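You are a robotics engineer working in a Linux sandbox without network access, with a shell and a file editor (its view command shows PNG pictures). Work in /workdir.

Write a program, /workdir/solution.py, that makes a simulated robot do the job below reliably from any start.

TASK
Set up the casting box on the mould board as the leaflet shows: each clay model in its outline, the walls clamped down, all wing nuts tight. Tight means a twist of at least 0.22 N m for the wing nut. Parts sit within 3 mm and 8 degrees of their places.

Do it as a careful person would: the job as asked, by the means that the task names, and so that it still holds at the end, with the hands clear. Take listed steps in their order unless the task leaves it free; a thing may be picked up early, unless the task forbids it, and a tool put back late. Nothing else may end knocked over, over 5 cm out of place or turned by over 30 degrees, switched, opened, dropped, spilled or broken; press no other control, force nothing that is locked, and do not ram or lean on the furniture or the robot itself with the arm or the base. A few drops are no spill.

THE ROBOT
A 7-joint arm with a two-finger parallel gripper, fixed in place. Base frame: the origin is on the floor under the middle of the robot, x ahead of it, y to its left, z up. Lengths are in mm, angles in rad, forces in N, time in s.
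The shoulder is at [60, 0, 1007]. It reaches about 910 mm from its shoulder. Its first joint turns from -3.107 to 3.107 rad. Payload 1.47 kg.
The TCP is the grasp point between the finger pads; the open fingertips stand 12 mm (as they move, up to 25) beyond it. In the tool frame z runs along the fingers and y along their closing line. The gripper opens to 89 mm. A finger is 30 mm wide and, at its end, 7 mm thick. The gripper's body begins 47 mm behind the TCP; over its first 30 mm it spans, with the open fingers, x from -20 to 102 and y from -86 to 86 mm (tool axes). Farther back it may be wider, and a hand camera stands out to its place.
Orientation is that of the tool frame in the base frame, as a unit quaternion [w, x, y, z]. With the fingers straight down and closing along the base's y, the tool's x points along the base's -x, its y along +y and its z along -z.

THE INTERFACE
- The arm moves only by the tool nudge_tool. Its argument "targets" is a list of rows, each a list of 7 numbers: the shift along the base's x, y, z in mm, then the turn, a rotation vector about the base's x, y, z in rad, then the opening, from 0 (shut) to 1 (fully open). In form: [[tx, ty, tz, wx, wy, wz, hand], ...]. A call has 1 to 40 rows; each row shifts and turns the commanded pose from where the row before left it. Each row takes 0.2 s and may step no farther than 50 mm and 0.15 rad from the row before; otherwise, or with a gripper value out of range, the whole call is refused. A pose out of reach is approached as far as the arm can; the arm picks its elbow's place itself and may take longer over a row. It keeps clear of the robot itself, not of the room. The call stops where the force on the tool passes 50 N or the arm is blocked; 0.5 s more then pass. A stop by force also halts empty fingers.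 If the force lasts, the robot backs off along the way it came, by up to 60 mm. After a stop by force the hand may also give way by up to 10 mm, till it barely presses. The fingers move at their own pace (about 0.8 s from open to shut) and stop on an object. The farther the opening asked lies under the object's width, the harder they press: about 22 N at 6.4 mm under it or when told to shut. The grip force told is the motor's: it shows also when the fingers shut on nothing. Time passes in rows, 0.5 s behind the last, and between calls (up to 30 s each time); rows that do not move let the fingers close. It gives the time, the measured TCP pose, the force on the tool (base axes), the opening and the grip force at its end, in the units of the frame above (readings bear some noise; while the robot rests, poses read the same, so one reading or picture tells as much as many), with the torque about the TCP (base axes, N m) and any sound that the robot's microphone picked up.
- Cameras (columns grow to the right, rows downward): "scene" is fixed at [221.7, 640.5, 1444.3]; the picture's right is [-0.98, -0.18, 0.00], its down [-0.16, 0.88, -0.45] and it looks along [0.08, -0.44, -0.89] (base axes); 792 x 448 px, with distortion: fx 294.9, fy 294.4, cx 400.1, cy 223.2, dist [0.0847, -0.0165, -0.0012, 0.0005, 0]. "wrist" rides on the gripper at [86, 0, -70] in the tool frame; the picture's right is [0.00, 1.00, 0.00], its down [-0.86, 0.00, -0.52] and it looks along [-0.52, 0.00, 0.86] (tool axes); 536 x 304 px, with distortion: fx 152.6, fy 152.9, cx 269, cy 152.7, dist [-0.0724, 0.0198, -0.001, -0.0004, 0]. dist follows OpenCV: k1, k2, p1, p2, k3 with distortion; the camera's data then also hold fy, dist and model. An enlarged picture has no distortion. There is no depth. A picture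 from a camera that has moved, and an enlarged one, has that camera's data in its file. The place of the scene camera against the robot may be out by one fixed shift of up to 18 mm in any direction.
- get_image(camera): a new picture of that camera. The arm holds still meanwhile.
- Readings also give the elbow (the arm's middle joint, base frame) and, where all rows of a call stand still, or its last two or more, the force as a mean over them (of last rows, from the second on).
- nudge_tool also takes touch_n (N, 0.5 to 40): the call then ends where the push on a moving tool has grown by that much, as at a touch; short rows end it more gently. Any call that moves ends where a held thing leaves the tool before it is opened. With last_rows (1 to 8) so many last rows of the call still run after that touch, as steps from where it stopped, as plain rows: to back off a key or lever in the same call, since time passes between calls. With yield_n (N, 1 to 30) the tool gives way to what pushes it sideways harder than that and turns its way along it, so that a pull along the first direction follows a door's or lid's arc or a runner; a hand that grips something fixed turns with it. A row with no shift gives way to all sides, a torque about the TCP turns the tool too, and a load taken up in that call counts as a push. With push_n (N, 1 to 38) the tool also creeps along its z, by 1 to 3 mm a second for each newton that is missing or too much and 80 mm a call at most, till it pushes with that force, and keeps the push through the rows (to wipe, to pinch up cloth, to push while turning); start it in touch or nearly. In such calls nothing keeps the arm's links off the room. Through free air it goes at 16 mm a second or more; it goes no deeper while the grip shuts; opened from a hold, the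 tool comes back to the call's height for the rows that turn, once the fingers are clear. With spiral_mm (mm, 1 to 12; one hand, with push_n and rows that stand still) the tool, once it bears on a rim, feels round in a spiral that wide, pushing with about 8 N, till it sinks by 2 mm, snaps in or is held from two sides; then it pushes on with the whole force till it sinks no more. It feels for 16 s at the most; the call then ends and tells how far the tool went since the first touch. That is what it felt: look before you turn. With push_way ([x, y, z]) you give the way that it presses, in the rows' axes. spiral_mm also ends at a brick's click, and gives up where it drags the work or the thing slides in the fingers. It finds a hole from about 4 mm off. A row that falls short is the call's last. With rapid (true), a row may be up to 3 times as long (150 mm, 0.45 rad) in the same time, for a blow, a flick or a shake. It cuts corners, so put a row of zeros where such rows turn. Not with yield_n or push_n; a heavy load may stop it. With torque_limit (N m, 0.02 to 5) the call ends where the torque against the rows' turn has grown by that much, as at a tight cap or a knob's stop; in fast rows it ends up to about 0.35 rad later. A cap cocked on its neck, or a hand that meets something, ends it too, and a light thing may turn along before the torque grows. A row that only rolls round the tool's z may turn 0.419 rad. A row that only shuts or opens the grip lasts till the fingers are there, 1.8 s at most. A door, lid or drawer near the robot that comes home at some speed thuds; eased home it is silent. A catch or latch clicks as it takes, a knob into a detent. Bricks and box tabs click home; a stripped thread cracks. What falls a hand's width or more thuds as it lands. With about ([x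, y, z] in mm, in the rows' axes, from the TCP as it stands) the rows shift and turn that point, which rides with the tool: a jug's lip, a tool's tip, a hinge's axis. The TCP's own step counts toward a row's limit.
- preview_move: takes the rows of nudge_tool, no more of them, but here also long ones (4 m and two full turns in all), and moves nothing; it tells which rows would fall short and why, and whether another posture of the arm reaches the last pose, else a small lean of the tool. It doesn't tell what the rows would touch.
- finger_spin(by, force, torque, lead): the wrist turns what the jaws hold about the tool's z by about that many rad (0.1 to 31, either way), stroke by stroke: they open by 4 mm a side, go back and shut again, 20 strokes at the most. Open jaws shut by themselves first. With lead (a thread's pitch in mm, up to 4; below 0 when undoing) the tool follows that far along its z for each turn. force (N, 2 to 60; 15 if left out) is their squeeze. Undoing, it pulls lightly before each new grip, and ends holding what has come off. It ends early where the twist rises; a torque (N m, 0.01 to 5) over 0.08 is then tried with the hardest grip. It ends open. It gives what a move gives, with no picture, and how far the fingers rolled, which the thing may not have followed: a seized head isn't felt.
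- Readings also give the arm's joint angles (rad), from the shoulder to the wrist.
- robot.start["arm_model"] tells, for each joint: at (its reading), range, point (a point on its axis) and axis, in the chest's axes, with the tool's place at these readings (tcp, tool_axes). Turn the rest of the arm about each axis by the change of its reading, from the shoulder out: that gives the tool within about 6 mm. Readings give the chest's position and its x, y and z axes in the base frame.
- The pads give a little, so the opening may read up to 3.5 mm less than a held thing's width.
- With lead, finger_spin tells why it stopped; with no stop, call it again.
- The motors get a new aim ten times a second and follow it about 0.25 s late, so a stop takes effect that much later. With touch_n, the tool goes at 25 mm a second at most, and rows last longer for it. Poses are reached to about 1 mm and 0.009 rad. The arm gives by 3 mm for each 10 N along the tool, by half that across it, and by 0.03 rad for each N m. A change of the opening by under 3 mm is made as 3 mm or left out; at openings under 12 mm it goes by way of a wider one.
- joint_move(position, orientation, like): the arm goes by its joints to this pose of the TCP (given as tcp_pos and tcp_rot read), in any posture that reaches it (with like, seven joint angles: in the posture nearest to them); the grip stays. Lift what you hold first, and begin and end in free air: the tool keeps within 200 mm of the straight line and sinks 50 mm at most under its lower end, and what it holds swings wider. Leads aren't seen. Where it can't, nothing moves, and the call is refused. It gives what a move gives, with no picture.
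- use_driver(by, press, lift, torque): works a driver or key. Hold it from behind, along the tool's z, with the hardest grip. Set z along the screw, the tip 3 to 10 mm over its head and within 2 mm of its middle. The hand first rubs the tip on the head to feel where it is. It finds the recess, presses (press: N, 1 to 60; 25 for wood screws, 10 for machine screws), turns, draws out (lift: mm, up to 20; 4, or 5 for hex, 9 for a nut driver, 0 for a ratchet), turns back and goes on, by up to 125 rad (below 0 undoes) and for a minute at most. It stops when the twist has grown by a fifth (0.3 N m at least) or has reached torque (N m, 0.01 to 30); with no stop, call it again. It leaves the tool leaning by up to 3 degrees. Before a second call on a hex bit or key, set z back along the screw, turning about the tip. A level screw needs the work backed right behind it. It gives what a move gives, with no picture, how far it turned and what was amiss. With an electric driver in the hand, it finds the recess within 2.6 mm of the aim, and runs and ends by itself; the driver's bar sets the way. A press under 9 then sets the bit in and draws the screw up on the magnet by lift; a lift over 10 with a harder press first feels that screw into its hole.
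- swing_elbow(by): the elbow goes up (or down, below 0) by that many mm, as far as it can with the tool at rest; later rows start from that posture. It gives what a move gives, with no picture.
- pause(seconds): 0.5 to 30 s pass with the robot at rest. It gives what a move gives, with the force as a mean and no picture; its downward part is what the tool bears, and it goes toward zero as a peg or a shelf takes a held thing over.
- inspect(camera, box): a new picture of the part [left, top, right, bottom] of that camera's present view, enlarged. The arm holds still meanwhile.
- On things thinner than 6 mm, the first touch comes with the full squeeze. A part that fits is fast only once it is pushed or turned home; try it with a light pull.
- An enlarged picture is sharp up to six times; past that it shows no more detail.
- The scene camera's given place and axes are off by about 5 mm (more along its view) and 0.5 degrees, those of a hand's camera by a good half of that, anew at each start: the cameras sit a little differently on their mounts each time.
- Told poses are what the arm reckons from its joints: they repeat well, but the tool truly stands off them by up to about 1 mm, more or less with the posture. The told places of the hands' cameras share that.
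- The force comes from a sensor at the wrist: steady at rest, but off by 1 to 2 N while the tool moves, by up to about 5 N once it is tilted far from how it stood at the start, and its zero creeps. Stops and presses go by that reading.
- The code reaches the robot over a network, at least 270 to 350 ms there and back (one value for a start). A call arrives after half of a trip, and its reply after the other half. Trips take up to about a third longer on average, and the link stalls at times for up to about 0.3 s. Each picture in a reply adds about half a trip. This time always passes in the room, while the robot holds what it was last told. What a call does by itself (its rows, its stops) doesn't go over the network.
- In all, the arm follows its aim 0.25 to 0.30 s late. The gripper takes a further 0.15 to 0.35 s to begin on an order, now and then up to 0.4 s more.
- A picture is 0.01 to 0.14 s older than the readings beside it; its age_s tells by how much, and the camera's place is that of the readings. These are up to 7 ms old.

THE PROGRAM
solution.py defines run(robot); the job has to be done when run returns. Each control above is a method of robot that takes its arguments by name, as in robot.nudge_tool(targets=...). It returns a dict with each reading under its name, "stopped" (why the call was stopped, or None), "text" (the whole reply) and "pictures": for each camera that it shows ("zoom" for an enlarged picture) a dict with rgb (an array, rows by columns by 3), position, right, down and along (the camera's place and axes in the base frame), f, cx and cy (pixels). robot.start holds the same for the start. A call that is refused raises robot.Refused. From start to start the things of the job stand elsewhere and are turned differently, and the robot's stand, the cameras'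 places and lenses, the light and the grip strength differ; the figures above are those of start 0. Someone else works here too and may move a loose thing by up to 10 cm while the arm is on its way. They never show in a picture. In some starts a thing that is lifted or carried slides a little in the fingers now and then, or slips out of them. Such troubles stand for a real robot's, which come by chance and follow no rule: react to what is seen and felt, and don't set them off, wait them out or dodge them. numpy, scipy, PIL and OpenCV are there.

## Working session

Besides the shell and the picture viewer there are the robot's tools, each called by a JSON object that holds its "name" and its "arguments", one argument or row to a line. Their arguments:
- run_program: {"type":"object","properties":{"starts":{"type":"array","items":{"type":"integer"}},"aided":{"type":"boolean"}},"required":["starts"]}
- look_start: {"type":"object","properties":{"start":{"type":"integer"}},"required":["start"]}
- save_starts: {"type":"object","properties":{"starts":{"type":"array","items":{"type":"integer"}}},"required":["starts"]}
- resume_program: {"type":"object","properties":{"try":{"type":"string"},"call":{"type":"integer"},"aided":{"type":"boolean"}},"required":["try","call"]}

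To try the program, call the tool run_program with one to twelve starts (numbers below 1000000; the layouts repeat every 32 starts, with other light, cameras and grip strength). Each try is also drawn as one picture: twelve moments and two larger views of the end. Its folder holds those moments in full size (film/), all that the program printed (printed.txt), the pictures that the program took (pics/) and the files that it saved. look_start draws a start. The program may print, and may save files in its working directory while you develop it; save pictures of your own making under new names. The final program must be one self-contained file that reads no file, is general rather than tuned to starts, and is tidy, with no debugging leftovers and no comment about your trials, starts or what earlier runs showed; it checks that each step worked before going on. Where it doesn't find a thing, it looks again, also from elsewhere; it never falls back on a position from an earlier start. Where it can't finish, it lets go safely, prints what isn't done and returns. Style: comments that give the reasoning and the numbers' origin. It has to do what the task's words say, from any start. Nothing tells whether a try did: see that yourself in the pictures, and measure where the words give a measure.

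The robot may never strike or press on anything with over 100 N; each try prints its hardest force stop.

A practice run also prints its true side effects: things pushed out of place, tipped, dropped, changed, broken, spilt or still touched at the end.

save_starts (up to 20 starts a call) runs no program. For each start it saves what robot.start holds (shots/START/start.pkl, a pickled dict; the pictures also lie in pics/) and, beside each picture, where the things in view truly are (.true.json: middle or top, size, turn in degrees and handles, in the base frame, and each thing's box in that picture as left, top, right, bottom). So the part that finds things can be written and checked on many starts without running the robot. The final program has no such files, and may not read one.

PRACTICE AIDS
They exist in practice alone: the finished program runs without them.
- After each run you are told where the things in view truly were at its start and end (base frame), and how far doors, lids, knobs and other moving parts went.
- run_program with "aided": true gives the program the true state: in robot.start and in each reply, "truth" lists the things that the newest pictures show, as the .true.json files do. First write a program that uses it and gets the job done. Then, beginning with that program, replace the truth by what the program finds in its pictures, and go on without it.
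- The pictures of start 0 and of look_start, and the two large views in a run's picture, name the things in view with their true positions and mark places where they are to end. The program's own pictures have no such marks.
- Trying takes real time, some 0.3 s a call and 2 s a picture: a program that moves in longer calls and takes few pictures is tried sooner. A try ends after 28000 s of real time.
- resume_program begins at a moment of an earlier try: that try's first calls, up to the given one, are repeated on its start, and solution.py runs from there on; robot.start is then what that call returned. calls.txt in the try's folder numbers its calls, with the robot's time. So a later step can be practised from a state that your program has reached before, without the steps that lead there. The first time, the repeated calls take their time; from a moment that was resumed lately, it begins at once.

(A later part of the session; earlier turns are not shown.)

{"name": "run_program", "arguments": {
  "starts": [1,2,3,4,5,6,7,8]
}}

```text
start 1: the program ran to its end; ended at 1920 s after 787 calls; force stops 0; side effects: none; picture: runs/021_start1/film.png
truly, at the start (base frame, mm): owl model middle [416.0, 81.0, 749.0], turned -141.0 degrees; bear model middle [699.0, 56.0, 749.0], turned -72.0 degrees; pig model middle [630.0, 213.0, 748.0], turned -163.0 degrees; paw model middle [499.0, 238.0, 748.0], turned 119.0 degrees; heart model middle [736.0, 243.0, 748.0], turned -163.0 degrees; leaf model middle [612.0, 296.0, 748.0], turned -153.0 degrees; long mould wall middle [84.0, 565.0, 772.0], turned -50.0 degrees; short mould wall middle [13.0, 505.0, 772.0], turned -50.0 degrees; clamp bar middle [377.0, 601.0, 746.0], turned -48.0 degrees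; long mould wall middle [119.0, 594.0, 772.0], turned -50.0 degrees; short mould wall middle [49.0, 535.0, 772.0], turned -50.0 degrees; clamp bar middle [178.0, 629.0, 746.0], turned 133.0 degrees; thick washer middle [523.0, -2.0, 744.0], turned -139.0 degrees; thick washer middle [286.0, 170.0, 744.0], turned -63.0 degrees; thick washer middle [342.0, 110.0, 744.0], turned 162.0 degrees; thick washer middle [695.0, 149.0, 744.0], turned -140.0 degrees
truly, at the end (base frame, mm): owl model middle [326.0, 412.0, 767.0], turned -45.0 degrees; bear model middle [369.0, 369.0, 767.0], turned -45.0 degrees; pig model middle [411.0, 327.0, 766.0], turned -45.0 degrees; paw model middle [282.0, 367.0, 766.0], turned -45.0 degrees; heart model middle [323.0, 323.0, 766.0], turned -45.0 degrees; leaf model middle [367.0, 281.0, 766.0], turned 135.0 degrees; long mould wall middle [296.0, 295.0, 778.0], turned -45.0 degrees; short mould wall middle [276.0, 418.0, 778.0], turned -135.0 degrees; clamp bar middle [417.0, 276.0, 810.0], turned -135.0 degrees; long mould wall middle [397.0, 397.0, 778.0], turned -45.0 degrees; short mould wall middle [416.0, 275.0, 778.0], turned -135.0 degrees; clamp bar middle [276.0, 417.0, 810.0], turned 45.0 degrees; thick washer middle [333.0, 193.0, 820.0], turned -104.0 degrees; thick washer middle [193.0, 334.0, 820.0], turned -153.0 degrees; thick washer middle [500.0, 359.0, 820.0], turned 168.0 degrees; wing nut middle [359.0, 500.0, 834.0], turned -111.0 degrees
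 0.27 0.19 0.37 0.37 0.31 0.49
 546 1460 reach nut z -1.34 [ 0.   0.  -0.1  0.   0.  13.6] M -0.01
 589 1532   FAILED a nut turns on without getting tight
Trying again: a nut turns on without getting tight.
 595 1542 reach nut z 1.56 [ 0.   0.   3.3  0.   0.  23.8] M -0.01
 612 1571 == tight (0.4,) z 1.42 twists | 0.04 0.05 0.01 | 0.07 0.13 0.10 0.14 0.16 0.13 0.11 0.13 0.13 0.18 0.16 0.12 0.14 0.16 0.22 0.15 0.19 0.23 0.24 0.28 0.25 0.28 0.14 0.19 0.22 0.15 0.31 0.15 0.32 0.19 0.27 0.31 0.30 0.21 0.27 0.34 0.37 | 0.12 0.21 0.27 0.21 0.31 0.36 0.24 0.33 0.23 0.33 0.27 0.29 0.42
 616 1579 reach nut z -0.26 [ 0.   0.  -1.3 -0.1  0.5 -4.6] M 0.00
 635 1623 == tight (0.15, 1.8) z -0.59 twists ~ | 0.08 0.10 0.07 0.09 0.10 0.11 0.11 0.08 0.12 0.11 0.15 ~
 639 1631 reach nut z 0.52 [ 0.   0.  -0.5 -0.1 -0.  -3.8] M 0.00
 663 1693 == tight (0.4,) z -0.89 twists ~ ~ 0.05 -0.04 | 0.10 0.12 0.17 0.19 0.21 0.18 0.22 0.23 0.24 0.31 0.19 0.17 0.39 0.50
 667 1703 reach nut z -0.20 [ 0.   0.   0.4  0.   0.  14.4] M 0.00
 710 1772   FAILED a nut turns on without getting tight
Trying again: a nut turns on without getting tight.
 716 1783 reach nut z -0.57 [ 0.   0.   0.   0.   0.  23.8] M 0.02
 734 1814 == tight (0.4,) z -0.72 twists | 0.12 0.09 0.06 0.00 | 0.11 0.10 0.14 0.14 0.12 0.17 0.11 0.17 0.19 0.13 0.11 0.21 0.20 0.22 0.21 0.19 0.18 0.18 0.17 0.12 0.23 0.10 0.26 0.24 0.28 0.21 0.22 0.20 0.14 0.30 0.31 0.26 0.22 0.29 0.28 0.26 | 0.16 0.29 0.21 0.19 0.26 0.27 0.26 0.35 0.39 0.34 0.33 0.33 0.35 0.43
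 738 1822 reach nut z 0.18 [ 0.   0.   1.1  0.   0.  23.8] M 0.00
 747 1839 == tight (0.4,) z 0.09 twists 0.08 -0.02 | 0.07 0.26 0.47
 751 1848 reach nut z 0.53 [ 0.   0.   0.7  0.   0.  25. ] M 0.01
 761 1866 == tight (0.4,) z 0.44 twists 0.10 0.07 0.00 | 0.10 0.38 0.51
 765 1877 reach nut z -0.44 [ 0.   0.   0.3  0.   0.  24.3] M 0.00
 772 1891 == tight (0.4,) z -0.53 twists -0.01 | 0.13 0.40
 776 1900 reach nut z 1.42 [ 0.   0.  -0.   0.   0.  24.3] M -0.01
 784 1915 == tight (0.4,) z 1.32 twists | 0.21 0.28 0.28 0.40
 787 1920  sits heart True [ 0.3  0.  -0.  -0.  -0.  -0.2] sup 0.84
 787 1920  sits owl True [-0.4  0.7  0.   0.   0.   0. ] sup 0.88
 787 1920  sits bear True [ 0.  -0.  -0.1 -0.  -0.  -0.6] sup 0.82
 787 1920  sits leaf True [-0.1  0.2  0.  -0.   0.  -0.3] sup 0.92
 787 1920  sits paw True [-0.1  0.5  0.1  0.   0.  -0.5] sup 0.82
 787 1920  sits pig True [-0.2  0.4  0.   0.  -0.  -0.1] sup 0.85
The casting box is set up and clamped.
 787 1920 end, cpu 74

start 2: the program ran to its end; ended at 1826 s after 686 calls; force stops 0; side effects: none; picture: runs/021_start2/film.png
truly, at the start (base frame, mm): owl model middle [487.0, 111.0, 749.0], turned 149.0 degrees; bear model middle [715.0, -83.0, 749.0], turned -35.0 degrees; pig model middle [763.0, 46.0, 748.0], turned 100.0 degrees; paw model middle [685.0, 9.0, 748.0], turned -71.0 degrees; heart model middle [726.0, 335.0, 748.0], turned -65.0 degrees; leaf model middle [615.0, 255.0, 748.0], turned 46.0 degrees; long mould wall middle [131.0, 552.0, 772.0], turned -53.0 degrees; short mould wall middle [58.0, 496.0, 772.0], turned -53.0 degrees; clamp bar middle [281.0, 731.0, 746.0], turned -127.0 degrees; long mould wall middle [167.0, 580.0, 772.0], turned -53.0 degrees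; short mould wall middle [94.0, 524.0, 772.0], turned -53.0 degrees; clamp bar middle [428.0, 621.0, 746.0], turned -36.0 degrees; thick washer middle [645.0, 307.0, 744.0], turned 127.0 degrees; thick washer middle [771.0, 153.0, 744.0], turned 112.0 degrees; thick washer middle [491.0, 45.0, 744.0], turned -40.0 degrees; thick washer middle [661.0, 179.0, 744.0], turned -162.0 degrees
truly, at the end (base frame, mm): owl model middle [397.0, 412.0, 767.0], turned -45.0 degrees; bear model middle [440.0, 370.0, 767.0], turned -45.0 degrees; pig model middle [482.0, 327.0, 766.0], turned -45.0 degrees; paw model middle [353.0, 366.0, 766.0], turned -45.0 degrees; heart model middle [393.0, 323.0, 766.0], turned -45.0 degrees; leaf model middle [438.0, 282.0, 766.0], turned 135.0 degrees; long mould wall middle [367.0, 296.0, 778.0], turned 135.0 degrees; short mould wall middle [347.0, 417.0, 778.0], turned -135.0 degrees; clamp bar middle [347.0, 417.0, 810.0], turned -135.0 degrees; long mould wall middle [469.0, 398.0, 778.0], turned 135.0 degrees; short mould wall middle [489.0, 276.0, 778.0], turned -135.0 degrees; clamp bar middle [488.0, 276.0, 810.0], turned -135.0 degrees; thick washer middle [430.0, 501.0, 820.0], turned -146.0 degrees; thick washer middle [405.0, 193.0, 820.0], turned 108.0 degrees; thick washer middle [263.0, 334.0, 820.0], turned 26.0 degrees; thick washer middle [572.0, 360.0, 820.0], turned 149.0 degrees
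didn't arrive: it fell short
Trying again: the arm didn't arrive: it fell short.
 564 1486 locate nut True [449.2 356.2 779. ] moved 40.2 merit [0.91, 0.81] r 527
 564 1486 locate nut True [449.2 356.2 779. ] moved 167.9 merit [0.91, 0.81] r 527
 568 1500   FAILED the jaws shut to 0 mm, the nut measures 42
Trying again: the jaws shut to 0 mm, the nut measures 42.
 572 1507 locate nut True [432.3 387.3 843.8] moved 71.9 merit [0.91, 0.84] r 537
 576 1520   FAILED the jaws shut to 0 mm, the nut measures 42
Trying again: the jaws shut to 0 mm, the nut measures 42.
 580 1528 locate nut True [443.3 433.4 839.5] moved 46.1 merit [0.91, 0.89] r 578
 584 1539   FAILED the jaws shut to 0 mm, the nut measures 42
Trying again: the jaws shut to 0 mm, the nut measures 42.
 595 1570 locate nut False [443.3 433.4 839.5] moved 0.0 merit [0.75, 0.74] r 578
 608 1599 survey missing []
 619 1645 locate nut True [415.6 394.  842.3] moved 67.6 merit [0.93, 0.81] r 531
 619 1645 locate nut True [415.6 394.  842.3] moved 98.2 merit [0.93, 0.81] r 531
 623 1659   FAILED the jaws shut to 0 mm, the nut measures 43
Trying again: the jaws shut to 0 mm, the nut measures 43.
 636 1695 locate nut True [477.1 395.  839.7] moved 84.0 merit [0.91, 0.91] r 574
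 636 1695 locate nut True [477.1 395.  839.7] moved 62.5 merit [0.91, 0.91] r 574
 640 1706   FAILED the jaws shut to 0 mm, the nut measures 42
Trying again: the jaws shut to 0 mm, the nut measures 42.
 660 1759 locate nut True [417.  392.6 841.4] moved 69.3 merit [0.97, 0.84] r 531
 660 1759 locate nut True [417.  392.6 841.4] moved 69.4 merit [0.97, 0.84] r 531
 660 1759 locate nut True [417.  392.6 841.4] moved 55.0 merit [0.97, 0.84] r 531
 660 1759 locate nut True [417.  392.6 841.4] moved 61.3 merit [0.97, 0.84] r 531
 664 1773   FAILED the jaws shut to 0 mm, the nut measures 43
Trying again: the jaws shut to 0 mm, the nut measures 43.
 672 1790 locate nut True [389.5 362.6 842.1] moved 64.1 merit [0.9, 0.88] r 490
 672 1790 locate nut True [389.5 362.6 842.1] moved 41.3 merit [0.9, 0.88] r 490
 676 1803   FAILED the jaws shut to 0 mm, the nut measures 42
Trying again: the jaws shut to 0 mm, the nut measures 42.
 680 1810 locate nut True [400.7 395.  843.3] moved 34.1 merit [0.9, 0.8] r 522
 684 1823   FAILED the jaws shut to 0 mm, the nut measures 42
Trying again: the jaws shut to 0 mm, the nut measures 42.
Stopped, because the jaws shut to 0 mm, the nut measures 42. Not done: a nut, tightening the nuts.
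 686 1826 end, cpu 168

start 3: the program ran to its end; ended at 47 s after 17 calls; force stops 0; side effects: none; picture: runs/021_start3/film.png
truly, at the start (base frame, mm): owl model middle [578.0, 116.0, 749.0], turned -29.0 degrees; bear model middle [523.0, 45.0, 749.0], turned 112.0 degrees; pig model middle [851.0, 92.0, 748.0], turned -54.0 degrees; paw model middle [663.0, 17.0, 748.0], turned 63.0 degrees; heart model middle [743.0, 80.0, 748.0], turned -42.0 degrees; leaf model middle [823.0, 306.0, 748.0], turned 100.0 degrees; long mould wall middle [181.0, 470.0, 772.0], turned -51.0 degrees; short mould wall middle [110.0, 412.0, 772.0], turned -51.0 degrees; clamp bar middle [382.0, 626.0, 746.0], turned 126.0 degrees; long mould wall middle [216.0, 499.0, 772.0], turned -51.0 degrees; short mould wall middle [145.0, 441.0, 772.0], turned -51.0 degrees; clamp bar middle [294.0, 579.0, 746.0], turned -55.0 degrees; thick washer middle [446.0, -8.0, 744.0], turned -159.0 degrees; thick washer middle [726.0, -116.0, 744.0], turned -129.0 degrees; thick washer middle [608.0, -68.0, 744.0], turned -130.0 degrees; thick washer middle [617.0, 356.0, 744.0], turned 174.0 degrees
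truly, at the end (base frame, mm): owl model middle [578.0, 116.0, 749.0], turned -29.0 degrees; bear model middle [523.0, 45.0, 749.0], turned 112.0 degrees; pig model middle [851.0, 92.0, 748.0], turned -54.0 degrees; paw model middle [663.0, 17.0, 748.0], turned 63.0 degrees; heart model middle [743.0, 80.0, 748.0], turned -42.0 degrees; leaf model middle [823.0, 306.0, 748.0], turned 100.0 degrees; long mould wall middle [181.0, 470.0, 772.0], turned -51.0 degrees; short mould wall middle [110.0, 412.0, 772.0], turned -51.0 degrees; clamp bar middle [382.0, 626.0, 746.0], turned 126.0 degrees; long mould wall middle [216.0, 499.0, 772.0], turned -51.0 degrees; short mould wall middle [145.0, 441.0, 772.0], turned -51.0 degrees; clamp bar middle [294.0, 579.0, 746.0], turned -55.0 degrees; thick washer middle [446.0, -8.0, 744.0], turned -159.0 degrees; thick washer middle [608.0, -68.0, 744.0], turned -130.0 degrees; thick washer middle [617.0, 356.0, 744.0], turned 174.0 degrees; wing nut middle [548.0, 403.0, 748.0], turned 166.0 degrees
  15   42 cal [ 2.2 -0.1  0.3] [-0.36, -0.3, 0.19] [417.  275.  757.9] -45.13
  15   42   FAILED no free way for the hand
Stopped, because no free way for the hand. Not done: a owl, a bear, a pig, a paw, a heart, a leaf, a long wall, a long wall, a short wall, a short wall, a bar, a bar, a washer, a washer, a washer, a washer, a nut, a nut, a nut, a nut, tightening the nuts.
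  17   46 end, cpu 6

start 4: the program ran to its end; ended at 1248 s after 482 calls; force stops 1, the hardest at 50 N; side effects: none; picture: runs/021_start4/film.png
truly, at the start (base frame, mm): owl model middle [258.0, -230.0, 749.0], turned 120.0 degrees; bear model middle [364.0, -260.0, 749.0], turned 51.0 degrees; pig model middle [461.0, -333.0, 748.0], turned 55.0 degrees; paw model middle [501.0, -207.0, 748.0], turned 30.0 degrees; heart model middle [617.0, -362.0, 748.0], turned -94.0 degrees; leaf model middle [227.0, -105.0, 748.0], turned -148.0 degrees; long mould wall middle [312.0, 352.0, 772.0], turned -89.0 degrees; short mould wall middle [220.0, 350.0, 772.0], turned -89.0 degrees; clamp bar middle [434.0, 390.0, 746.0], turned -101.0 degrees; long mould wall middle [358.0, 353.0, 772.0], turned -89.0 degrees; short mould wall middle [266.0, 351.0, 772.0], turned -89.0 degrees; clamp bar middle [564.0, 272.0, 746.0], turned -76.0 degrees; thick washer middle [622.0, 69.0, 744.0], turned -34.0 degrees; thick washer middle [599.0, -103.0, 744.0], turned 72.0 degrees; thick washer middle [374.0, -350.0, 744.0], turned -111.0 degrees; thick washer middle [633.0, -59.0, 744.0], turned -2.0 degrees
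truly, at the end (base frame, mm): owl model middle [423.0, 111.0, 767.0], turned -90.0 degrees; bear model middle [423.0, 50.0, 767.0], turned -90.0 degrees; pig model middle [422.0, -10.0, 766.0], turned -90.0 degrees; paw model middle [359.0, 110.0, 766.0], turned -90.0 degrees; heart model middle [357.0, 50.0, 766.0], turned -90.0 degrees; leaf model middle [358.0, -10.0, 766.0], turned -91.0 degrees; long mould wall middle [319.0, 51.0, 778.0], turned -90.0 degrees; short mould wall middle [391.0, 150.0, 778.0], turned 180.0 degrees; clamp bar middle [391.0, 150.0, 810.0], turned 180.0 degrees; long mould wall middle [462.0, 50.0, 778.0], turned -90.0 degrees; short mould wall middle [391.0, -50.0, 778.0], turned 180.0 degrees; clamp bar middle [391.0, -50.0, 810.0], turned 180.0 degrees; thick washer middle [508.0, 150.0, 820.0], turned -87.0 degrees; thick washer middle [508.0, -51.0, 820.0], turned 112.0 degrees; thick washer middle [272.0, -51.0, 820.0], turned -120.0 degrees; thick washer middle [272.0, 150.0, 820.0], turned -179.0 degrees
1.4 gap 40.9 play 6.0 polar [-1.4, -0.0, 0.0] J3 0.21
 396 1018   lower 7.8 True err [0.3, -0.09, 0.0]
 398 1021  aside [ 613.  -233.2  824.2]
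 400 1025 locate nut True [ 613.7 -233.3  748. ] moved 0.7 merit [1.16, 1.08] r 601
 405 1038 pick nut w 41.5 gap 40.9 play 7.0 polar [-1.39, -0.0, 0.0] J3 0.21
 409 1052   lower 7.6 True err [0.41, -0.16, 0.08]
 412 1061  stood [ 659.1 -289.2  750.4] [-0.4  0.8 -0.   1.2  0.   1.2 -0. ]
 414 1063 locate nut True [ 657.9 -289.8  750.5] moved 1.3 merit [1.14, 0.69] r 664
 416 1069   ! nudge_tool {} stopped in row 12: the force on the tool passed its limit at 50 N (the readings are from after the stop); the commanded pose is now the measured one [] gap 27.9 F [0.3, 0.9, -0.1]
 416 1069   FAILED the arm didn't arrive: stopped in row 12: the force on the tool passed its limit at 50 N (the readings are from after the stop); the commanded pose is now the measured one
Trying again: the arm didn't arrive: stopped in row 12: the force on the tool passed its limit at 50 N (the readings are from after the stop); the commanded pose is now the measured one.
 420 1076 locate nut True [ 285.  -315.7  747.8] moved 0.1 merit [1.21, 1.05] r 388
 425 1088 pick nut w 41.5 gap 40.9 play 7.0 polar [-0.05, 0.0, 0.0] J3 -0.19
 429 1100   FAILED the nut slipped out of the fingers
Trying again: the nut slipped out of the fingers.
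 432 1109   ! nudge_tool {}  ['heard: thud'] gap 12.0 F [-0.1, 1.0, -0.6]
 441 1132 locate nut False [ 465.1 -341.4  753.3] moved 0.0 merit [0.68, 0.68] r 530
 445 1142 locate nut True [ 657.6 -290.   750.4] moved 0.3 merit [0.91, 0.66] r 664
 449 1154   FAILED the jaws shut to 16 mm, the nut measures 42
Trying again: the jaws shut to 16 mm, the nut measures 42.
 453 1162 locate nut True [482.3 118.2 765.6] moved 1.2 merit [1.0, 0.97] r 438
 467 1205 locate nut False [ 659.2 -294.6  750.4] moved 0.0 merit [0.71, 0.66] r 668
 467 1205 locate nut False [ 659.2 -294.6  750.4] moved 4.8 merit [0.71, 0.66] r 668
 467 1205   FAILED the nut can't be taken where it lies
Trying again: the nut can't be taken where it lies.
 477 1236 locate nut False [ 659.2 -294.6  750.4] moved 0.0 merit [0.68, 0.65] r 668
 479 1243 locate nut True [482.9 118.2 766. ] moved 1.3 merit [1.0, 0.91] r 439
 479 1243   FAILED the nut can't be taken where it lies
Trying again: the nut can't be taken where it lies.
Stopped, because the nut can't be taken where it lies. Not done: a nut, a nut, a nut, a nut, tightening the nuts.
 481 1248 end, cpu 116

start 5: the program ran to its end; ended at 1060 s after 447 calls; force stops 0; side effects: none; picture: runs/021_start5/film.png
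truly, at the start (base frame, mm): owl model middle [661.0, -322.0, 749.0], turned -150.0 degrees; bear model middle [384.0, -467.0, 749.0], turned -123.0 degrees; pig model middle [340.0, -295.0, 748.0], turned -130.0 degrees; paw model middle [622.0, -114.0, 748.0], turned -103.0 degrees; heart model middle [474.0, -346.0, 748.0], turned 49.0 degrees; leaf model middle [376.0, -406.0, 748.0], turned -101.0 degrees; long mould wall middle [369.0, 254.0, 772.0], turned -92.0 degrees; short mould wall middle [277.0, 257.0, 772.0], turned -92.0 degrees; clamp bar middle [517.0, 267.0, 746.0], turned 98.0 degrees; long mould wall middle [415.0, 252.0, 772.0], turned -92.0 degrees; short mould wall middle [323.0, 256.0, 772.0], turned -92.0 degrees; clamp bar middle [684.0, 328.0, 746.0], turned 101.0 degrees; thick washer middle [368.0, -222.0, 744.0], turned -98.0 degrees; thick washer middle [635.0, -28.0, 744.0], turned 115.0 degrees; thick washer middle [552.0, -304.0, 744.0], turned 102.0 degrees; thick washer middle [442.0, -419.0, 744.0], turned -141.0 degrees
truly, at the end (base frame, mm): bear model middle [472.0, -51.0, 767.0], turned -90.0 degrees; pig model middle [473.0, -110.0, 766.0], turned -90.0 degrees; paw model middle [409.0, 10.0, 766.0], turned -90.0 degrees; heart model middle [406.0, -50.0, 766.0], turned -91.0 degrees; leaf model middle [408.0, -109.0, 766.0], turned -90.0 degrees; long mould wall middle [368.0, -50.0, 778.0], turned 90.0 degrees; short mould wall middle [440.0, 50.0, 778.0], turned 180.0 degrees; clamp bar middle [440.0, -150.0, 810.0], turned 0.0 degrees; long mould wall middle [512.0, -50.0, 778.0], turned -90.0 degrees; short mould wall middle [441.0, -150.0, 778.0], turned -180.0 degrees; clamp bar middle [440.0, 50.0,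 810.0], turned 0.0 degrees; thick washer middle [323.0, 50.0, 820.0], turned 36.0 degrees; thick washer middle [558.0, 49.0, 820.0], turned -141.0 degrees; thick washer middle [559.0, -150.0, 820.0], turned 108.0 degrees; thick washer middle [323.0, -151.0, 820.0], turned -128.0 degrees; wing nut middle [284.0, -164.0, 748.0], turned -23.0 degrees
  aside [ 631.3 -241.6  824.5]
 365  876 locate nut True [ 626.3 -228.6  748.2] moved 0.8 merit [1.07, 0.9] r 611
 370  888 pick nut w 41.5 gap 40.7 play 7.0 polar [0.85, 0.0, 0.0] J3 -0.04
 370  888   FAILED no free spot for the nut
Trying again: no free spot for the nut.
 373  896   lower 7.9 True err [0.15, 0.09, -0.02]
 375  900  aside [ 630.8 -241.8  824.6]
 377  903 locate nut True [ 626.3 -228.8  748.2] moved 0.9 merit [1.08, 0.89] r 611
 382  915 pick nut w 41.5 gap 40.7 play 7.0 polar [0.84, 0.0, 0.0] J3 -0.04
 382  915   FAILED no free spot for the nut
Trying again: no free spot for the nut.
 385  923   lower 8.6 True err [0.15, -0.67, 0.03]
 387  927  aside [ 631.6 -242.   825.2]
 389  930 locate nut True [ 626.6 -229.9  748.2] moved 0.7 merit [1.05, 0.88] r 612
 394  942 pick nut w 41.5 gap 40.7 play 7.0 polar [0.84, 0.0, 0.0] J3 -0.07
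 394  942   FAILED no free spot for the nut
Trying again: no free spot for the nut.
 397  950   lower 8.4 True err [0.49, -0.12, -0.09]
 399  954  aside [ 630.8 -241.4  824.8]
 401  956 locate nut True [ 626.5 -228.3  748.2] moved 0.8 merit [1.08, 0.88] r 611
 406  969 pick nut w 41.5 gap 40.7 play 7.0 polar [0.84, 0.0, 0.0] J3 -0.04
 406  969   FAILED no free spot for the nut
Trying again: no free spot for the nut.
 409  977   lower 8.2 True err [0.22, -0.38, 0.03]
 411  980  aside [ 631.2 -241.9  824.6]
 413  984 locate nut True [ 627.2 -229.1  748.2] moved 0.2 merit [1.08, 0.87] r 612
 418  995 pick nut w 41.5 gap 40.7 play 7.0 polar [0.82, 0.0, 0.0] J3 -0.04
 418  995   FAILED no free spot for the nut
Trying again: no free spot for the nut.
 421 1003   lower 8.7 True err [0.3, -0.31, -0.06]
 423 1007  aside [ 630.5 -241.7  825. ]
 425 1010 locate nut True [ 626.6 -228.6  748.2] moved 0.7 merit [1.1, 0.89] r 611
 430 1022 pick nut w 41.5 gap 40.7 play 7.0 polar [0.82, 0.0, 0.0] J3 -0.08
 430 1022   FAILED no free spot for the nut
Trying again: no free spot for the nut.
 433 1030   lower 8.0 True err [-0.26, -0.32, -0.02]
 435 1034  aside [ 630.4 -241.6  825.1]
 437 1036 locate nut True [ 625.9 -230.   748.2] moved 1.1 merit [1.09, 0.89] r 611
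 442 1048 pick nut w 41.5 gap 40.7 play 7.0 polar [0.79, 0.0, 0.0] J3 -0.08
 442 1048   FAILED no free spot for the nut
Trying again: no free spot for the nut.
 445 1056   lower 7.7 True err [0.44, 0.54, -0.1]
 447 1060  aside [ 631.2 -241.2  824.2]
Stopped, because no free spot for the nut. Not done: a nut, a nut, a nut, a nut, tightening the nuts.
 447 1060 end, cpu 81

start 6: the program ran to its end; ended at 792 s after 320 calls; force stops 0; side effects: none; picture: runs/021_start6/film.png
truly, at the start (base frame, mm): owl model middle [698.0, -290.0, 749.0], turned -154.0 degrees; bear model middle [620.0, -215.0, 749.0], turned 128.0 degrees; pig model middle [383.0, -372.0, 748.0], turned 34.0 degrees; paw model middle [702.0, 147.0, 748.0], turned -20.0 degrees; heart model middle [516.0, -285.0, 748.0], turned -134.0 degrees; leaf model middle [579.0, -115.0, 748.0], turned -128.0 degrees; long mould wall middle [498.0, 401.0, 772.0], turned -99.0 degrees; short mould wall middle [407.0, 416.0, 772.0], turned -99.0 degrees; clamp bar middle [638.0, 431.0, 746.0], turned -78.0 degrees; long mould wall middle [543.0, 393.0, 772.0], turned -99.0 degrees; short mould wall middle [452.0, 408.0, 772.0], turned -99.0 degrees; clamp bar middle [731.0, 404.0, 746.0], turned 92.0 degrees; thick washer middle [470.0, -398.0, 744.0], turned 134.0 degrees; thick washer middle [410.0, -115.0, 744.0], turned -109.0 degrees; thick washer middle [496.0, -151.0, 744.0], turned -73.0 degrees; thick washer middle [735.0, -82.0, 744.0], turned 155.0 degrees
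truly, at the end (base frame, mm): owl model middle [573.0, 160.0, 767.0], turned -90.0 degrees; bear model middle [572.0, 100.0, 767.0], turned -90.0 degrees; pig model middle [573.0, 40.0, 766.0], turned -90.0 degrees; paw model middle [509.0, 160.0, 766.0], turned -90.0 degrees; heart model middle [507.0, 100.0, 766.0], turned -90.0 degrees; leaf model middle [508.0, 40.0, 766.0], turned -90.0 degrees; long mould wall middle [673.0, -135.0, 744.0], turned 146.0 degrees; short mould wall middle [410.0, 415.0, 772.0], turned -100.0 degrees; clamp bar middle [638.0, 431.0, 746.0], turned -78.0 degrees; long mould wall middle [612.0, 99.0, 778.0], turned -90.0 degrees; short mould wall middle [456.0, 407.0, 772.0], turned -100.0 degrees; clamp bar middle [731.0, 404.0, 746.0], turned 92.0 degrees; thick washer middle [470.0, -398.0, 744.0], turned 134.0 degrees; thick washer middle [410.0, -115.0, 744.0], turned -109.0 degrees; thick washer middle [496.0, -151.0, 744.0], turned -73.0 degrees; thick washer middle [735.0, -82.0, 744.0], turned 155.0 degrees
ng again: the jaws shut to 0 mm, the long wall measures 9.
 223  551 locate long wall True [ 664.2 -165.8  772.7] moved 0.5 merit [0.97, 0.73] r 626
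 227  562   FAILED the jaws shut to 0 mm, the long wall measures 9
Trying again: the jaws shut to 0 mm, the long wall measures 9.
 233  576 locate long wall True [ 663.3 -165.   772.7] moved 1.3 merit [0.95, 0.73] r 625
 237  587   FAILED the jaws shut to 0 mm, the long wall measures 9
Trying again: the jaws shut to 0 mm, the long wall measures 9.
 243  601 locate long wall True [ 662.7 -164.6  772.7] moved 0.7 merit [0.96, 0.72] r 625
 247  611   FAILED the jaws shut to 0 mm, the long wall measures 9
Trying again: the jaws shut to 0 mm, the long wall measures 9.
 253  625 locate long wall True [ 663.7 -165.1  772.7] moved 1.1 merit [0.95, 0.72] r 626
 257  636   FAILED the jaws shut to 0 mm, the long wall measures 9
Trying again: the jaws shut to 0 mm, the long wall measures 9.
 264  652 locate long wall True [ 663.1 -164.5  772.7] moved 0.9 merit [0.96, 0.74] r 625
 268  663   FAILED the jaws shut to 0 mm, the long wall measures 9
Trying again: the jaws shut to 0 mm, the long wall measures 9.
 274  678 locate long wall True [ 664.3 -165.4  772.7] moved 1.5 merit [0.96, 0.69] r 626
 278  688   FAILED the jaws shut to 0 mm, the long wall measures 9
Trying again: the jaws shut to 0 mm, the long wall measures 9.
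 284  703 locate long wall True [ 664.5 -165.8  772.7] moved 0.5 merit [0.97, 0.72] r 627
 288  713   FAILED the jaws shut to 0 mm, the long wall measures 9
Trying again: the jaws shut to 0 mm, the long wall measures 9.
 294  727 locate long wall True [ 664.  -165.6  772.8] moved 0.5 merit [0.96, 0.72] r 626
 298  738   FAILED the jaws shut to 0 mm, the long wall measures 9
Trying again: the jaws shut to 0 mm, the long wall measures 9.
 304  752 locate long wall True [ 664.6 -165.9  772.8] moved 0.7 merit [0.97, 0.72] r 627
 308  763   FAILED the jaws shut to 0 mm, the long wall measures 9
Trying again: the jaws shut to 0 mm, the long wall measures 9.
 314  777 locate long wall True [ 663.3 -165.   772.7] moved 1.6 merit [0.95, 0.7] r 625
 318  788   FAILED the jaws shut to 0 mm, the long wall measures 9
Trying again: the jaws shut to 0 mm, the long wall measures 9.
Stopped, because the jaws shut to 0 mm, the long wall measures 9. Not done: a long wall, a short wall, a short wall, a bar, a bar, a washer, a washer, a washer, a washer, a nut, a nut, a nut, a nut, tightening the nuts.
 320  792 end, cpu 85

start 7: the program ran to its end; ended at 1863 s after 679 calls; force stops 0; side effects: none; picture: runs/021_start7/film.png
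truly, at the start (base frame, mm): owl model middle [746.0, 125.0, 749.0], turned 41.0 degrees; bear model middle [606.0, 142.0, 749.0], turned -103.0 degrees; pig model middle [704.0, 56.0, 748.0], turned -161.0 degrees; paw model middle [537.0, 100.0, 748.0], turned 57.0 degrees; heart model middle [664.0, -4.0, 748.0], turned 10.0 degrees; leaf model middle [733.0, -88.0, 748.0], turned 163.0 degrees; long mould wall middle [193.0, 511.0, 772.0], turned -19.0 degrees; short mould wall middle [163.0, 424.0, 772.0], turned -19.0 degrees; clamp bar middle [303.0, 604.0, 746.0], turned -41.0 degrees; long mould wall middle [208.0, 554.0, 772.0], turned -19.0 degrees; short mould wall middle [178.0, 467.0, 772.0], turned -19.0 degrees; clamp bar middle [417.0, 608.0, 746.0], turned -51.0 degrees; thick washer middle [627.0, 444.0, 744.0], turned 121.0 degrees; thick washer middle [821.0, 67.0, 744.0], turned 40.0 degrees; thick washer middle [466.0, 59.0, 744.0], turned 132.0 degrees; thick washer middle [575.0, -31.0, 744.0], turned 118.0 degrees
truly, at the end (base frame, mm): owl model middle [433.0, 377.0, 767.0], turned -45.0 degrees; bear model middle [476.0, 334.0, 767.0], turned -45.0 degrees; pig model middle [518.0, 292.0, 766.0], turned -45.0 degrees; paw model middle [388.0, 331.0, 766.0], turned -45.0 degrees; heart model middle [429.0, 288.0, 766.0], turned -45.0 degrees; leaf model middle [473.0, 246.0, 766.0], turned 134.0 degrees; long mould wall middle [504.0, 362.0, 778.0], turned 135.0 degrees; short mould wall middle [524.0, 241.0, 778.0], turned -135.0 degrees; clamp bar middle [382.0, 383.0, 810.0], turned -135.0 degrees; long mould wall middle [402.0, 260.0, 778.0], turned 135.0 degrees; short mould wall middle [383.0, 382.0, 778.0], turned -135.0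 degrees; clamp bar middle [524.0, 241.0, 810.0], turned -135.0 degrees; thick washer middle [466.0, 466.0, 820.0], turned -13.0 degrees; thick washer middle [440.0, 158.0, 820.0], turned 80.0 degrees; thick washer middle [607.0, 324.0, 820.0], turned 139.0 degrees; thick washer middle [299.0, 298.0, 820.0], turned 158.0 degrees
e commanded pose is now the measured one [] gap 16.5 F [-0.1, -0.9, -0.5]
 499 1349   FAILED the nut slipped out of the fingers
Trying again: the nut slipped out of the fingers.
 511 1383 locate nut False [294.5 293.8 848.3] moved 0.0 merit [0.71, 0.7] r 376
 526 1415 survey missing ['nut']
 534 1446 locate nut True [456.2 359.  842.7] moved 67.6 merit [0.97, 0.77] r 535
 534 1446 locate nut True [456.2 359.  842.7] moved 112.5 merit [0.97, 0.77] r 535
 538 1459   FAILED the jaws shut to 0 mm, the nut measures 42
Trying again: the jaws shut to 0 mm, the nut measures 42.
 565 1538 locate nut True [464.1 354.9 841.4] moved 71.4 merit [0.94, 0.82] r 538
 565 1538 locate nut True [464.1 354.9 841.4] moved 104.2 merit [0.94, 0.82] r 538
 565 1538 locate nut True [464.1 354.9 841.4] moved 75.3 merit [0.94, 0.82] r 538
 565 1538 locate nut True [464.1 354.9 841.4] moved 9.4 merit [0.94, 0.82] r 538
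 569 1551   FAILED the jaws shut to 0 mm, the nut measures 42
Trying again: the jaws shut to 0 mm, the nut measures 42.
 580 1581 locate nut False [464.1 354.9 841.4] moved 0.0 merit [0.7, 0.7] r 538
 593 1611 survey missing []
 610 1677 locate nut True [452.4 317.7 841.4] moved 53.2 merit [0.9, 0.9] r 505
 610 1677 locate nut True [452.4 317.7 841.4] moved 73.6 merit [0.9, 0.9] r 505
 610 1677 locate nut True [452.4 317.7 841.4] moved 42.7 merit [0.9, 0.9] r 505
 614 1689   FAILED the jaws shut to 0 mm, the nut measures 42
Trying again: the jaws shut to 0 mm, the nut measures 42.
 618 1695 locate nut True [375.8 318.1 840.9] moved 23.9 merit [0.91, 0.85] r 448
 622 1706   FAILED the jaws shut to 0 mm, the nut measures 42
Trying again: the jaws shut to 0 mm, the nut measures 42.
 634 1733 locate nut True [456.6 359.  842.9] moved 68.8 merit [1.02, 0.74] r 535
 634 1733 locate nut True [456.6 359.  842.9] moved 43.0 merit [1.02, 0.74] r 535
 638 1745   FAILED the jaws shut to 0 mm, the nut measures 42
Trying again: the jaws shut to 0 mm, the nut measures 42.
 649 1775 locate nut False [375.8 318.1 840.9] moved 0.0 merit [0.71, 0.7] r 448
 658 1804 locate nut False [456.6 359.  842.9] moved 0.0 merit [0.7, 0.67] r 535
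 671 1833 survey missing []
 673 1847 locate nut True [381.7 325.2 838.4] moved 35.3 merit [0.91, 0.87] r 458
 677 1859   FAILED the jaws shut to 0 mm, the nut measures 42
Trying again: the jaws shut to 0 mm, the nut measures 42.
Stopped, because the jaws shut to 0 mm, the nut measures 42. Not done: a nut, a nut, tightening the nuts.
 679 1862 end, cpu 222

start 8: the program ran to its end; ended at 1293 s after 486 calls; force stops 0; side effects: none; picture: runs/021_start8/film.png
truly, at the start (base frame, mm): owl model middle [561.0, 405.0, 749.0], turned 89.0 degrees; bear model middle [368.0, 155.0, 749.0], turned 16.0 degrees; pig model middle [520.0, 195.0, 748.0], turned 179.0 degrees; paw model middle [557.0, 126.0, 748.0], turned -43.0 degrees; heart model middle [464.0, 38.0, 748.0], turned 89.0 degrees; leaf model middle [654.0, 368.0, 748.0], turned 149.0 degrees; long mould wall middle [52.0, 536.0, 772.0], turned -45.0 degrees; short mould wall middle [-13.0, 471.0, 772.0], turned -45.0 degrees; clamp bar middle [97.0, 676.0, 746.0], turned -41.0 degrees; long mould wall middle [84.0, 569.0, 772.0], turned -45.0 degrees; short mould wall middle [19.0, 504.0, 772.0], turned -45.0 degrees; clamp bar middle [227.0, 813.0, 746.0], turned -61.0 degrees; thick washer middle [440.0, 553.0, 744.0], turned 18.0 degrees; thick washer middle [412.0, 197.0, 744.0], turned 90.0 degrees; thick washer middle [708.0, 306.0, 744.0], turned 65.0 degrees; thick washer middle [667.0, 131.0, 744.0], turned -125.0 degrees
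truly, at the end (base frame, mm): owl model middle [291.0, 448.0, 767.0], turned -45.0 degrees; bear model middle [333.0, 404.0, 767.0], turned -45.0 degrees; pig model middle [377.0, 362.0, 766.0], turned -45.0 degrees; paw model middle [247.0, 402.0, 766.0], turned -45.0 degrees; heart model middle [288.0, 358.0, 766.0], turned -45.0 degrees; leaf model middle [331.0, 316.0, 766.0], turned 135.0 degrees; long mould wall middle [261.0, 331.0, 778.0], turned -45.0 degrees; short mould wall middle [241.0, 453.0, 778.0], turned -135.0 degrees; clamp bar middle [382.0, 310.0, 810.0], turned -135.0 degrees; long mould wall middle [362.0, 433.0, 778.0], turned -45.0 degrees; short mould wall middle [382.0, 311.0, 778.0], turned -135.0 degrees; clamp bar middle [240.0, 453.0, 810.0], turned -135.0 degrees; thick washer middle [324.0, 537.0, 820.0], turned -25.0 degrees; thick washer middle [466.0, 395.0, 820.0], turned 89.0 degrees; thick washer middle [157.0, 370.0, 820.0], turned 147.0 degrees; thick washer middle [298.0, 227.0, 820.0], turned -89.0 degrees
.39, -0.03, 0.11]
 433 1110  stood [635.6 243.  750.2] [ 0.4  0.6  0.   1.5 -0.   1.1 -0. ]
 437 1116 locate nut True [634.4 242.7 750.2] moved 1.2 merit [1.16, 0.72] r 624
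 442 1128 pick nut w 41.8 gap 41.3 play 7.0 polar [-0.14, -0.0, 0.0] J3 0.05
 444 1135  hold [ 0.  -0.7 -0.4 -0.2  0.2  1.4] sup 0.94
 446 1138   lower 16.9 True err [-0.38, -0.17, 0.02]
 447 1140   lower 16.7 True err [-0.68, 0.13, 0.02]
 448 1153   ! nudge_tool {'push_n': 8, 'spiral_mm': 3, 'push_way': [0, 0, -1]}  [] gap 41.3 F [0.9, -3.1, 5.0]
 449 1165   ! nudge_tool {'push_n': 8, 'spiral_mm': 3, 'push_way': [0, 0, -1]} stopped in row 2: it sank and bears again, or is held from two sides; the commanded pose is now the measured one [] gap 40.8 F [0.0, -0.7, 0.4]
 451 1184   ! nudge_tool {'push_n': 8, 'spiral_mm': 3, 'push_way': [0, 0, -1]}  [] gap 40.8 F [1.5, -3.2, 8.3]
 452 1185   FAILED the arm didn't arrive: it fell short
Trying again: the arm didn't arrive: it fell short.
 455 1195   lower 7.2 True err [-0.11, 0.11, 0.21]
 457 1198  aside [416.  555.  827.9]
 459 1203 locate nut True [412.5 557.2 750.4] moved 4.7 merit [1.19, 0.61] r 660
 464 1216 pick nut w 41.8 gap 41.3 play 7.0 polar [1.0, -0.0, 0.0] J3 0.02
 466 1224  hold [ 1.5 -0.3 -0.3 -0.1  0.  -0. ] sup 0.92
 468 1228   lower 16.4 True err [-0.38, 0.04, -0.11]
 469 1230   lower 16.4 True err [-0.48, -0.16, -0.25]
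 470 1239   ! nudge_tool {'push_n': 8, 'spiral_mm': 3, 'push_way': [0, 0, -1]} stopped in row 2: it sank and bears again, or is held from two sides; the commanded pose is now the measured one [] gap 41.3 F [-0.6, -0.6, -0.3]
 472 1258   ! nudge_tool {'push_n': 8, 'spiral_mm': 3, 'push_way': [0, 0, -1]}  [] gap 39.6 F [3.3, -2.1, 6.2]
 473 1263   ! nudge_tool {'push_n': 8, 'spiral_mm': 3, 'push_way': [0, 0, -1]} stopped in row 2: the held thing left the tool; the commanded pose is now the measured one ['heard: thud'] gap 19.2 F [3.1, -1.5, -0.3]
 474 1264   FAILED the nut slipped out of the fingers
Trying again: the nut slipped out of the fingers.
 478 1274 locate nut True [324.3 537.2 843.2] moved 5.9 merit [0.94, 0.81] r 599
 483 1288   ! nudge_tool {} stopped in row 5: the held thing left the tool; the commanded pose is now the measured one [] gap 11.3 F [-0.3, -0.3, -0.6]
 484 1290   FAILED the nut slipped out of the fingers
Trying again: the nut slipped out of the fingers.
Stopped, because the nut slipped out of the fingers. Not done: a nut, a nut, a nut, a nut, tightening the nuts.
 486 1293 end, cpu 105
```

```bash
cd /workdir; for d in runs/021_*; do echo "== $d"; stat -c '%y' $d/solution.py $d/printed.txt | cut -c12-19 | tr '\n' ' '; echo; grep -n -E "FAILED|Stopped|Traceback|Error|  ! |missing|set up|end, cpu" $d/printed.txt | cut -c1-260 | head -24; done
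```

```text
== runs/021_start1
09:07:02 10:09:49 
2:  34   78 survey missing []
73: 168  411   ! nudge_tool {'push_n': 8, 'spiral_mm': 3, 'push_way': [0, 0, -1]} stopped in row 2: it sank and bears again, or is held from two sides; the commanded pose is now the measured one [] gap 9.2 F [-0.2, 0.7, 0.4]
175: 462 1227   ! nudge_tool {'push_n': 8, 'spiral_mm': 3, 'push_way': [0, 0, -1]} stopped in row 2: it sank and bears again, or is held from two sides; the commanded pose is now the measured one [] gap 41.2 F [-0.3, 0.2, -0.1]
185: 589 1532   FAILED a nut turns on without getting tight
194: 710 1772   FAILED a nut turns on without getting tight
212:The casting box is set up and clamped.
213: 787 1920 end, cpu 74
== runs/021_start2
09:06:59 09:48:08 
2:  33   73 survey missing []
65: 155  384   ! nudge_tool {} stopped in row 5: the held thing left the tool; the commanded pose is now the measured one [] gap 0.0 F [0.3, 0.0, -0.1]
66: 156  385   FAILED the long wall slipped out of the fingers
104: 235  587   FAILED the jaws shut to 0 mm, the bar measures 24
133: 299  737   ! nudge_tool {} stopped in row 8: the held thing left the tool; the commanded pose is now the measured one ['heard: thud'] gap 0.0 F [-0.3, -0.1, 0.3]
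134: 300  738   FAILED the washer slipped out of the fingers
206: 548 1445   ! nudge_tool {} stopped in row 9: the held thing left the tool; the commanded pose is now the measured one [] gap 16.8 F [-0.1, -1.1, 1.5]
207: 549 1447   FAILED the nut slipped out of the fingers
209: 551 1450   FAILED the arm didn't arrive: it fell short
213: 568 1500   FAILED the jaws shut to 0 mm, the nut measures 42
216: 576 1520   FAILED the jaws shut to 0 mm, the nut measures 42
219: 584 1539   FAILED the jaws shut to 0 mm, the nut measures 42
222: 608 1599 survey missing []
225: 623 1659   FAILED the jaws shut to 0 mm, the nut measures 43
229: 640 1706   FAILED the jaws shut to 0 mm, the nut measures 42
235: 664 1773   FAILED the jaws shut to 0 mm, the nut measures 43
239: 676 1803   FAILED the jaws shut to 0 mm, the nut measures 42
242: 684 1823   FAILED the jaws shut to 0 mm, the nut measures 42
244:Stopped, because the jaws shut to 0 mm, the nut measures 42. Not done: a nut, tightening the nuts.
245: 686 1826 end, cpu 168
== runs/021_start3
09:07:00 09:08:02 
2:  15   42   FAILED no free way for the hand
3:Stopped, because no free way for the hand. Not done: a owl, a bear, a pig, a paw, a heart, a leaf, a long wall, a long wall, a short wall, a short wall, a bar, a bar, a washer, a washer, a washer, a washer, a nut, a nut, a nut, a nut, tightening the nuts.
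4:  17   46 end, cpu 6
== runs/021_start4
09:06:58 09:36:58 
2:  28   70   FAILED the robot refused a move (it found no way there; nothing moved)
3:  32   76 survey missing []
42: 117  315   FAILED the jaws shut to 0 mm, the leaf measures 45
140: 312  777   FAILED the nut slipped out of the fingers
142: 315  786   ! nudge_tool {}  ['heard: thud'] gap 12.0 F [0.0, 0.6, 0.1]
149: 333  828   ! nudge_tool {'push_n': 8, 'spiral_mm': 3, 'push_way': [0, 0, -1]} stopped in row 2: it sank and bears again, or is held from two sides; the commanded pose is now the measured one [] gap 41.2 F [0.5, 0.5, 0.0]
151: 337  841   FAILED the nut slipped out of the fingers
163: 374  957   ! nudge_tool {'push_n': 8, 'spiral_mm': 3, 'push_way': [0, 0, -1]} stopped in row 2: it sank and bears again, or is held from two sides; the commanded pose is now the measured one [] gap 16.7 F [0.8, 0.3, 0.3]
164: 375  959   FAILED the nut slipped out of the fingers
177: 416 1069   ! nudge_tool {} stopped in row 12: the force on the tool passed its limit at 50 N (the readings are from after the stop); the commanded pose is now the measured one [] gap 27.9 F [0.3, 0.9, -0.1]
178: 416 1069   FAILED the arm didn't arrive: stopped in row 12: the force on the tool passed its limit at 50 N (the readings are from after the stop); the commanded pose is now the measured one
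182: 429 1100   FAILED the nut slipped out of the fingers
184: 432 1109   ! nudge_tool {}  ['heard: thud'] gap 12.0 F [-0.1, 1.0, -0.6]
187: 449 1154   FAILED the jaws shut to 16 mm, the nut measures 42
192: 467 1205   FAILED the nut can't be taken where it lies
196: 479 1243   FAILED the nut can't be taken where it lies
198:Stopped, because the nut can't be taken where it lies. Not done: a nut, a nut, a nut, a nut, tightening the nuts.
199: 481 1248 end, cpu 116
== runs/021_start5
09:06:41 09:32:41 
2:  34   74 survey missing []
58: 138  323   ! nudge_tool {'push_n': 8, 'spiral_mm': 3, 'push_way': [0, 0, -1]} stopped in row 2: it sank and bears again, or is held from two sides; the commanded pose is now the measured one [] gap 9.1 F [1.4, 0.6, -0.9]
59: 140  342   ! nudge_tool {'push_n': 8, 'spiral_mm': 3, 'push_way': [0, 0, -1]}  [] gap 9.1 F [-3.4, 2.5, 9.2]
60: 141  358   ! nudge_tool {'push_n': 8, 'spiral_mm': 3, 'push_way': [0, 0, -1]}  [] gap 9.1 F [1.3, -0.5, 8.4]
62: 143  363   FAILED the arm didn't arrive: it fell short
144: 310  754   FAILED no free spot for the nut
150: 322  781   FAILED no free spot for the nut
156: 334  807   FAILED no free spot for the nut
162: 346  834   FAILED no free spot for the nut
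168: 358  861   FAILED no free spot for the nut
174: 370  888   FAILED no free spot for the nut
180: 382  915   FAILED no free spot for the nut
186: 394  942   FAILED no free spot for the nut
192: 406  969   FAILED no free spot for the nut
198: 418  995   FAILED no free spot for the nut
204: 430 1022   FAILED no free spot for the nut
210: 442 1048   FAILED no free spot for the nut
214:Stopped, because no free spot for the nut. Not done: a nut, a nut, a nut, a nut, tightening the nuts.
215: 447 1060 end, cpu 81
== runs/021_start6
09:06:41 09:25:28 
2:  33   79 survey missing ['tub']
3:  51  137 survey missing ['tub']
54: 147  359   ! nudge_tool {} stopped in row 5: the held thing left the tool; the commanded pose is now the measured one [] gap 0.0 F [-0.5, 0.3, -0.2]
55: 148  360   FAILED the long wall slipped out of the fingers
63: 173  431   FAILED the jaws shut to 0 mm, the long wall measures 9
66: 183  456   FAILED the jaws shut to 0 mm, the long wall measures 9
76: 207  512   FAILED the jaws shut to 0 mm, the long wall measures 9
79: 217  537   FAILED the jaws shut to 0 mm, the long wall measures 9
82: 227  562   FAILED the jaws shut to 0 mm, the long wall measures 9
85: 237  587   FAILED the jaws shut to 0 mm, the long wall measures 9
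88: 247  611   FAILED the jaws shut to 0 mm, the long wall measures 9
91: 257  636   FAILED the jaws shut to 0 mm, the long wall measures 9
94: 268  663   FAILED the jaws shut to 0 mm, the long wall measures 9
97: 278  688   FAILED the jaws shut to 0 mm, the long wall measures 9
100: 288  713   FAILED the jaws shut to 0 mm, the long wall measures 9
103: 298  738   FAILED the jaws shut to 0 mm, the long wall measures 9
106: 308  763   FAILED the jaws shut to 0 mm, the long wall measures 9
109: 318  788   FAILED the jaws shut to 0 mm, the long wall measures 9
111:Stopped, because the jaws shut to 0 mm, the long wall measures 9. Not done: a long wall, a short wall, a short wall, a bar, a bar, a washer, a washer, a washer, a washer, a nut, a nut, a nut, a nut, tightening the nuts.
112: 320  792 end, cpu 85
== runs/021_start7
09:06:42 09:49:04 
2:  33   77 survey missing []
61: 143  356   ! nudge_tool {} stopped in row 5: the held thing left the tool; the commanded pose is now the measured one [] gap 0.0 F [0.4, -0.6, -0.3]
62: 144  357   FAILED the long wall slipped out of the fingers
69: 159  402   ! nudge_tool {'push_n': 8, 'spiral_mm': 3, 'push_way': [0, 0, -1]} stopped in row 2: it sank and bears again, or is held from two sides; the commanded pose is now the measured one [] gap 8.7 F [0.8, -0.2, -0.9]
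174: 440 1177   FAILED the nut slipped out of the fingers
176: 442 1182   FAILED the arm didn't arrive: it fell short
192: 496 1333   ! nudge_tool {'push_n': 8, 'spiral_mm': 3, 'push_way': [0, 0, -1]} stopped in row 2: it sank and bears again, or is held from two sides; the commanded pose is now the measured one [] gap 41.1 F [0.4, -0.3, -0.6]
193: 498 1348   ! nudge_tool {'push_n': 8, 'spiral_mm': 3, 'push_way': [0, 0, -1]} stopped in row 2: it sank and bears again, or is held from two sides; the commanded pose is now the measured one [] gap 16.5 F [-0.1, -0.9, -0.5]
194: 499 1349   FAILED the nut slipped out of the fingers
197: 526 1415 survey missing ['nut']
200: 538 1459   FAILED the jaws shut to 0 mm, the nut measures 42
206: 569 1551   FAILED the jaws shut to 0 mm, the nut measures 42
209: 593 1611 survey missing []
213: 614 1689   FAILED the jaws shut to 0 mm, the nut measures 42
216: 622 1706   FAILED the jaws shut to 0 mm, the nut measures 42
220: 638 1745   FAILED the jaws shut to 0 mm, the nut measures 42
224: 671 1833 survey missing []
226: 677 1859   FAILED the jaws shut to 0 mm, the nut measures 42
228:Stopped, because the jaws shut to 0 mm, the nut measures 42. Not done: a nut, a nut, tightening the nuts.
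229: 679 1862 end, cpu 222
== runs/021_start8
09:06:42 09:37:50 
2:  32   72 survey missing []
139: 313  762   ! nudge_tool {'push_n': 8, 'spiral_mm': 3, 'push_way': [0, 0, -1]} stopped in row 2: the held thing left the tool; the commanded pose is now the measured one [] gap 16.3 F [-2.3, 5.1, -3.9]
140: 314  763   FAILED the nut slipped out of the fingers
145: 330  814   FAILED a finger met something on the way down to the nut
156: 362  902   ! nudge_tool {'push_n': 8, 'spiral_mm': 3, 'push_way': [0, 0, -1]} stopped in row 2: the held thing left the tool; the commanded pose is now the measured one [] gap 16.8 F [-1.6, 1.4, -1.1]
157: 363  904   FAILED the nut slipped out of the fingers
169: 402 1023   ! nudge_tool {'push_n': 8, 'spiral_mm': 3, 'push_way': [0, 0, -1]} stopped in row 2: it sank and bears again, or is held from two sides; the commanded pose is now the measured one [] gap 41.3 F [-0.9, -1.3, 0.2]
170: 404 1032   ! nudge_tool {'push_n': 8, 'spiral_mm': 3, 'push_way': [0, 0, -1]} stopped in row 2: the held thing left the tool; the commanded pose is now the measured one [] gap 9.1 F [0.3, 9.1, 5.5]
171: 405 1033   FAILED the nut slipped out of the fingers
173: 407 1037   FAILED the arm didn't arrive: it fell short
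185: 448 1153   ! nudge_tool {'push_n': 8, 'spiral_mm': 3, 'push_way': [0, 0, -1]}  [] gap 41.3 F [0.9, -3.1, 5.0]
186: 449 1165   ! nudge_tool {'push_n': 8, 'spiral_mm': 3, 'push_way': [0, 0, -1]} stopped in row 2: it sank and bears again, or is held from two sides; the commanded pose is now the measured one [] gap 40.8 F [0.0, -0.7, 0.4]
187: 451 1184   ! nudge_tool {'push_n': 8, 'spiral_mm': 3, 'push_way': [0, 0, -1]}  [] gap 40.8 F [1.5, -3.2, 8.3]
188: 452 1185   FAILED the arm didn't arrive: it fell short
197: 470 1239   ! nudge_tool {'push_n': 8, 'spiral_mm': 3, 'push_way': [0, 0, -1]} stopped in row 2: it sank and bears again, or is held from two sides; the commanded pose is now the measured one [] gap 41.3 F [-0.6, -0.6, -0.3]
198: 472 1258   ! nudge_tool {'push_n': 8, 'spiral_mm': 3, 'push_way': [0, 0, -1]}  [] gap 39.6 F [3.3, -2.1, 6.2]
199: 473 1263   ! nudge_tool {'push_n': 8, 'spiral_mm': 3, 'push_way': [0, 0, -1]} stopped in row 2: the held thing left the tool; the commanded pose is now the measured one ['heard: thud'] gap 19.2 F [3.1, -1.5, -0.3]
200: 474 1264   FAILED the nut slipped out of the fingers
203: 483 1288   ! nudge_tool {} stopped in row 5: the held thing left the tool; the commanded pose is now the measured one [] gap 11.3 F [-0.3, -0.3, -0.6]
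204: 484 1290   FAILED the nut slipped out of the fingers
206:Stopped, because the nut slipped out of the fingers. Not done: a nut, a nut, a nut, a nut, tightening the nuts.
207: 486 1293 end, cpu 105
```

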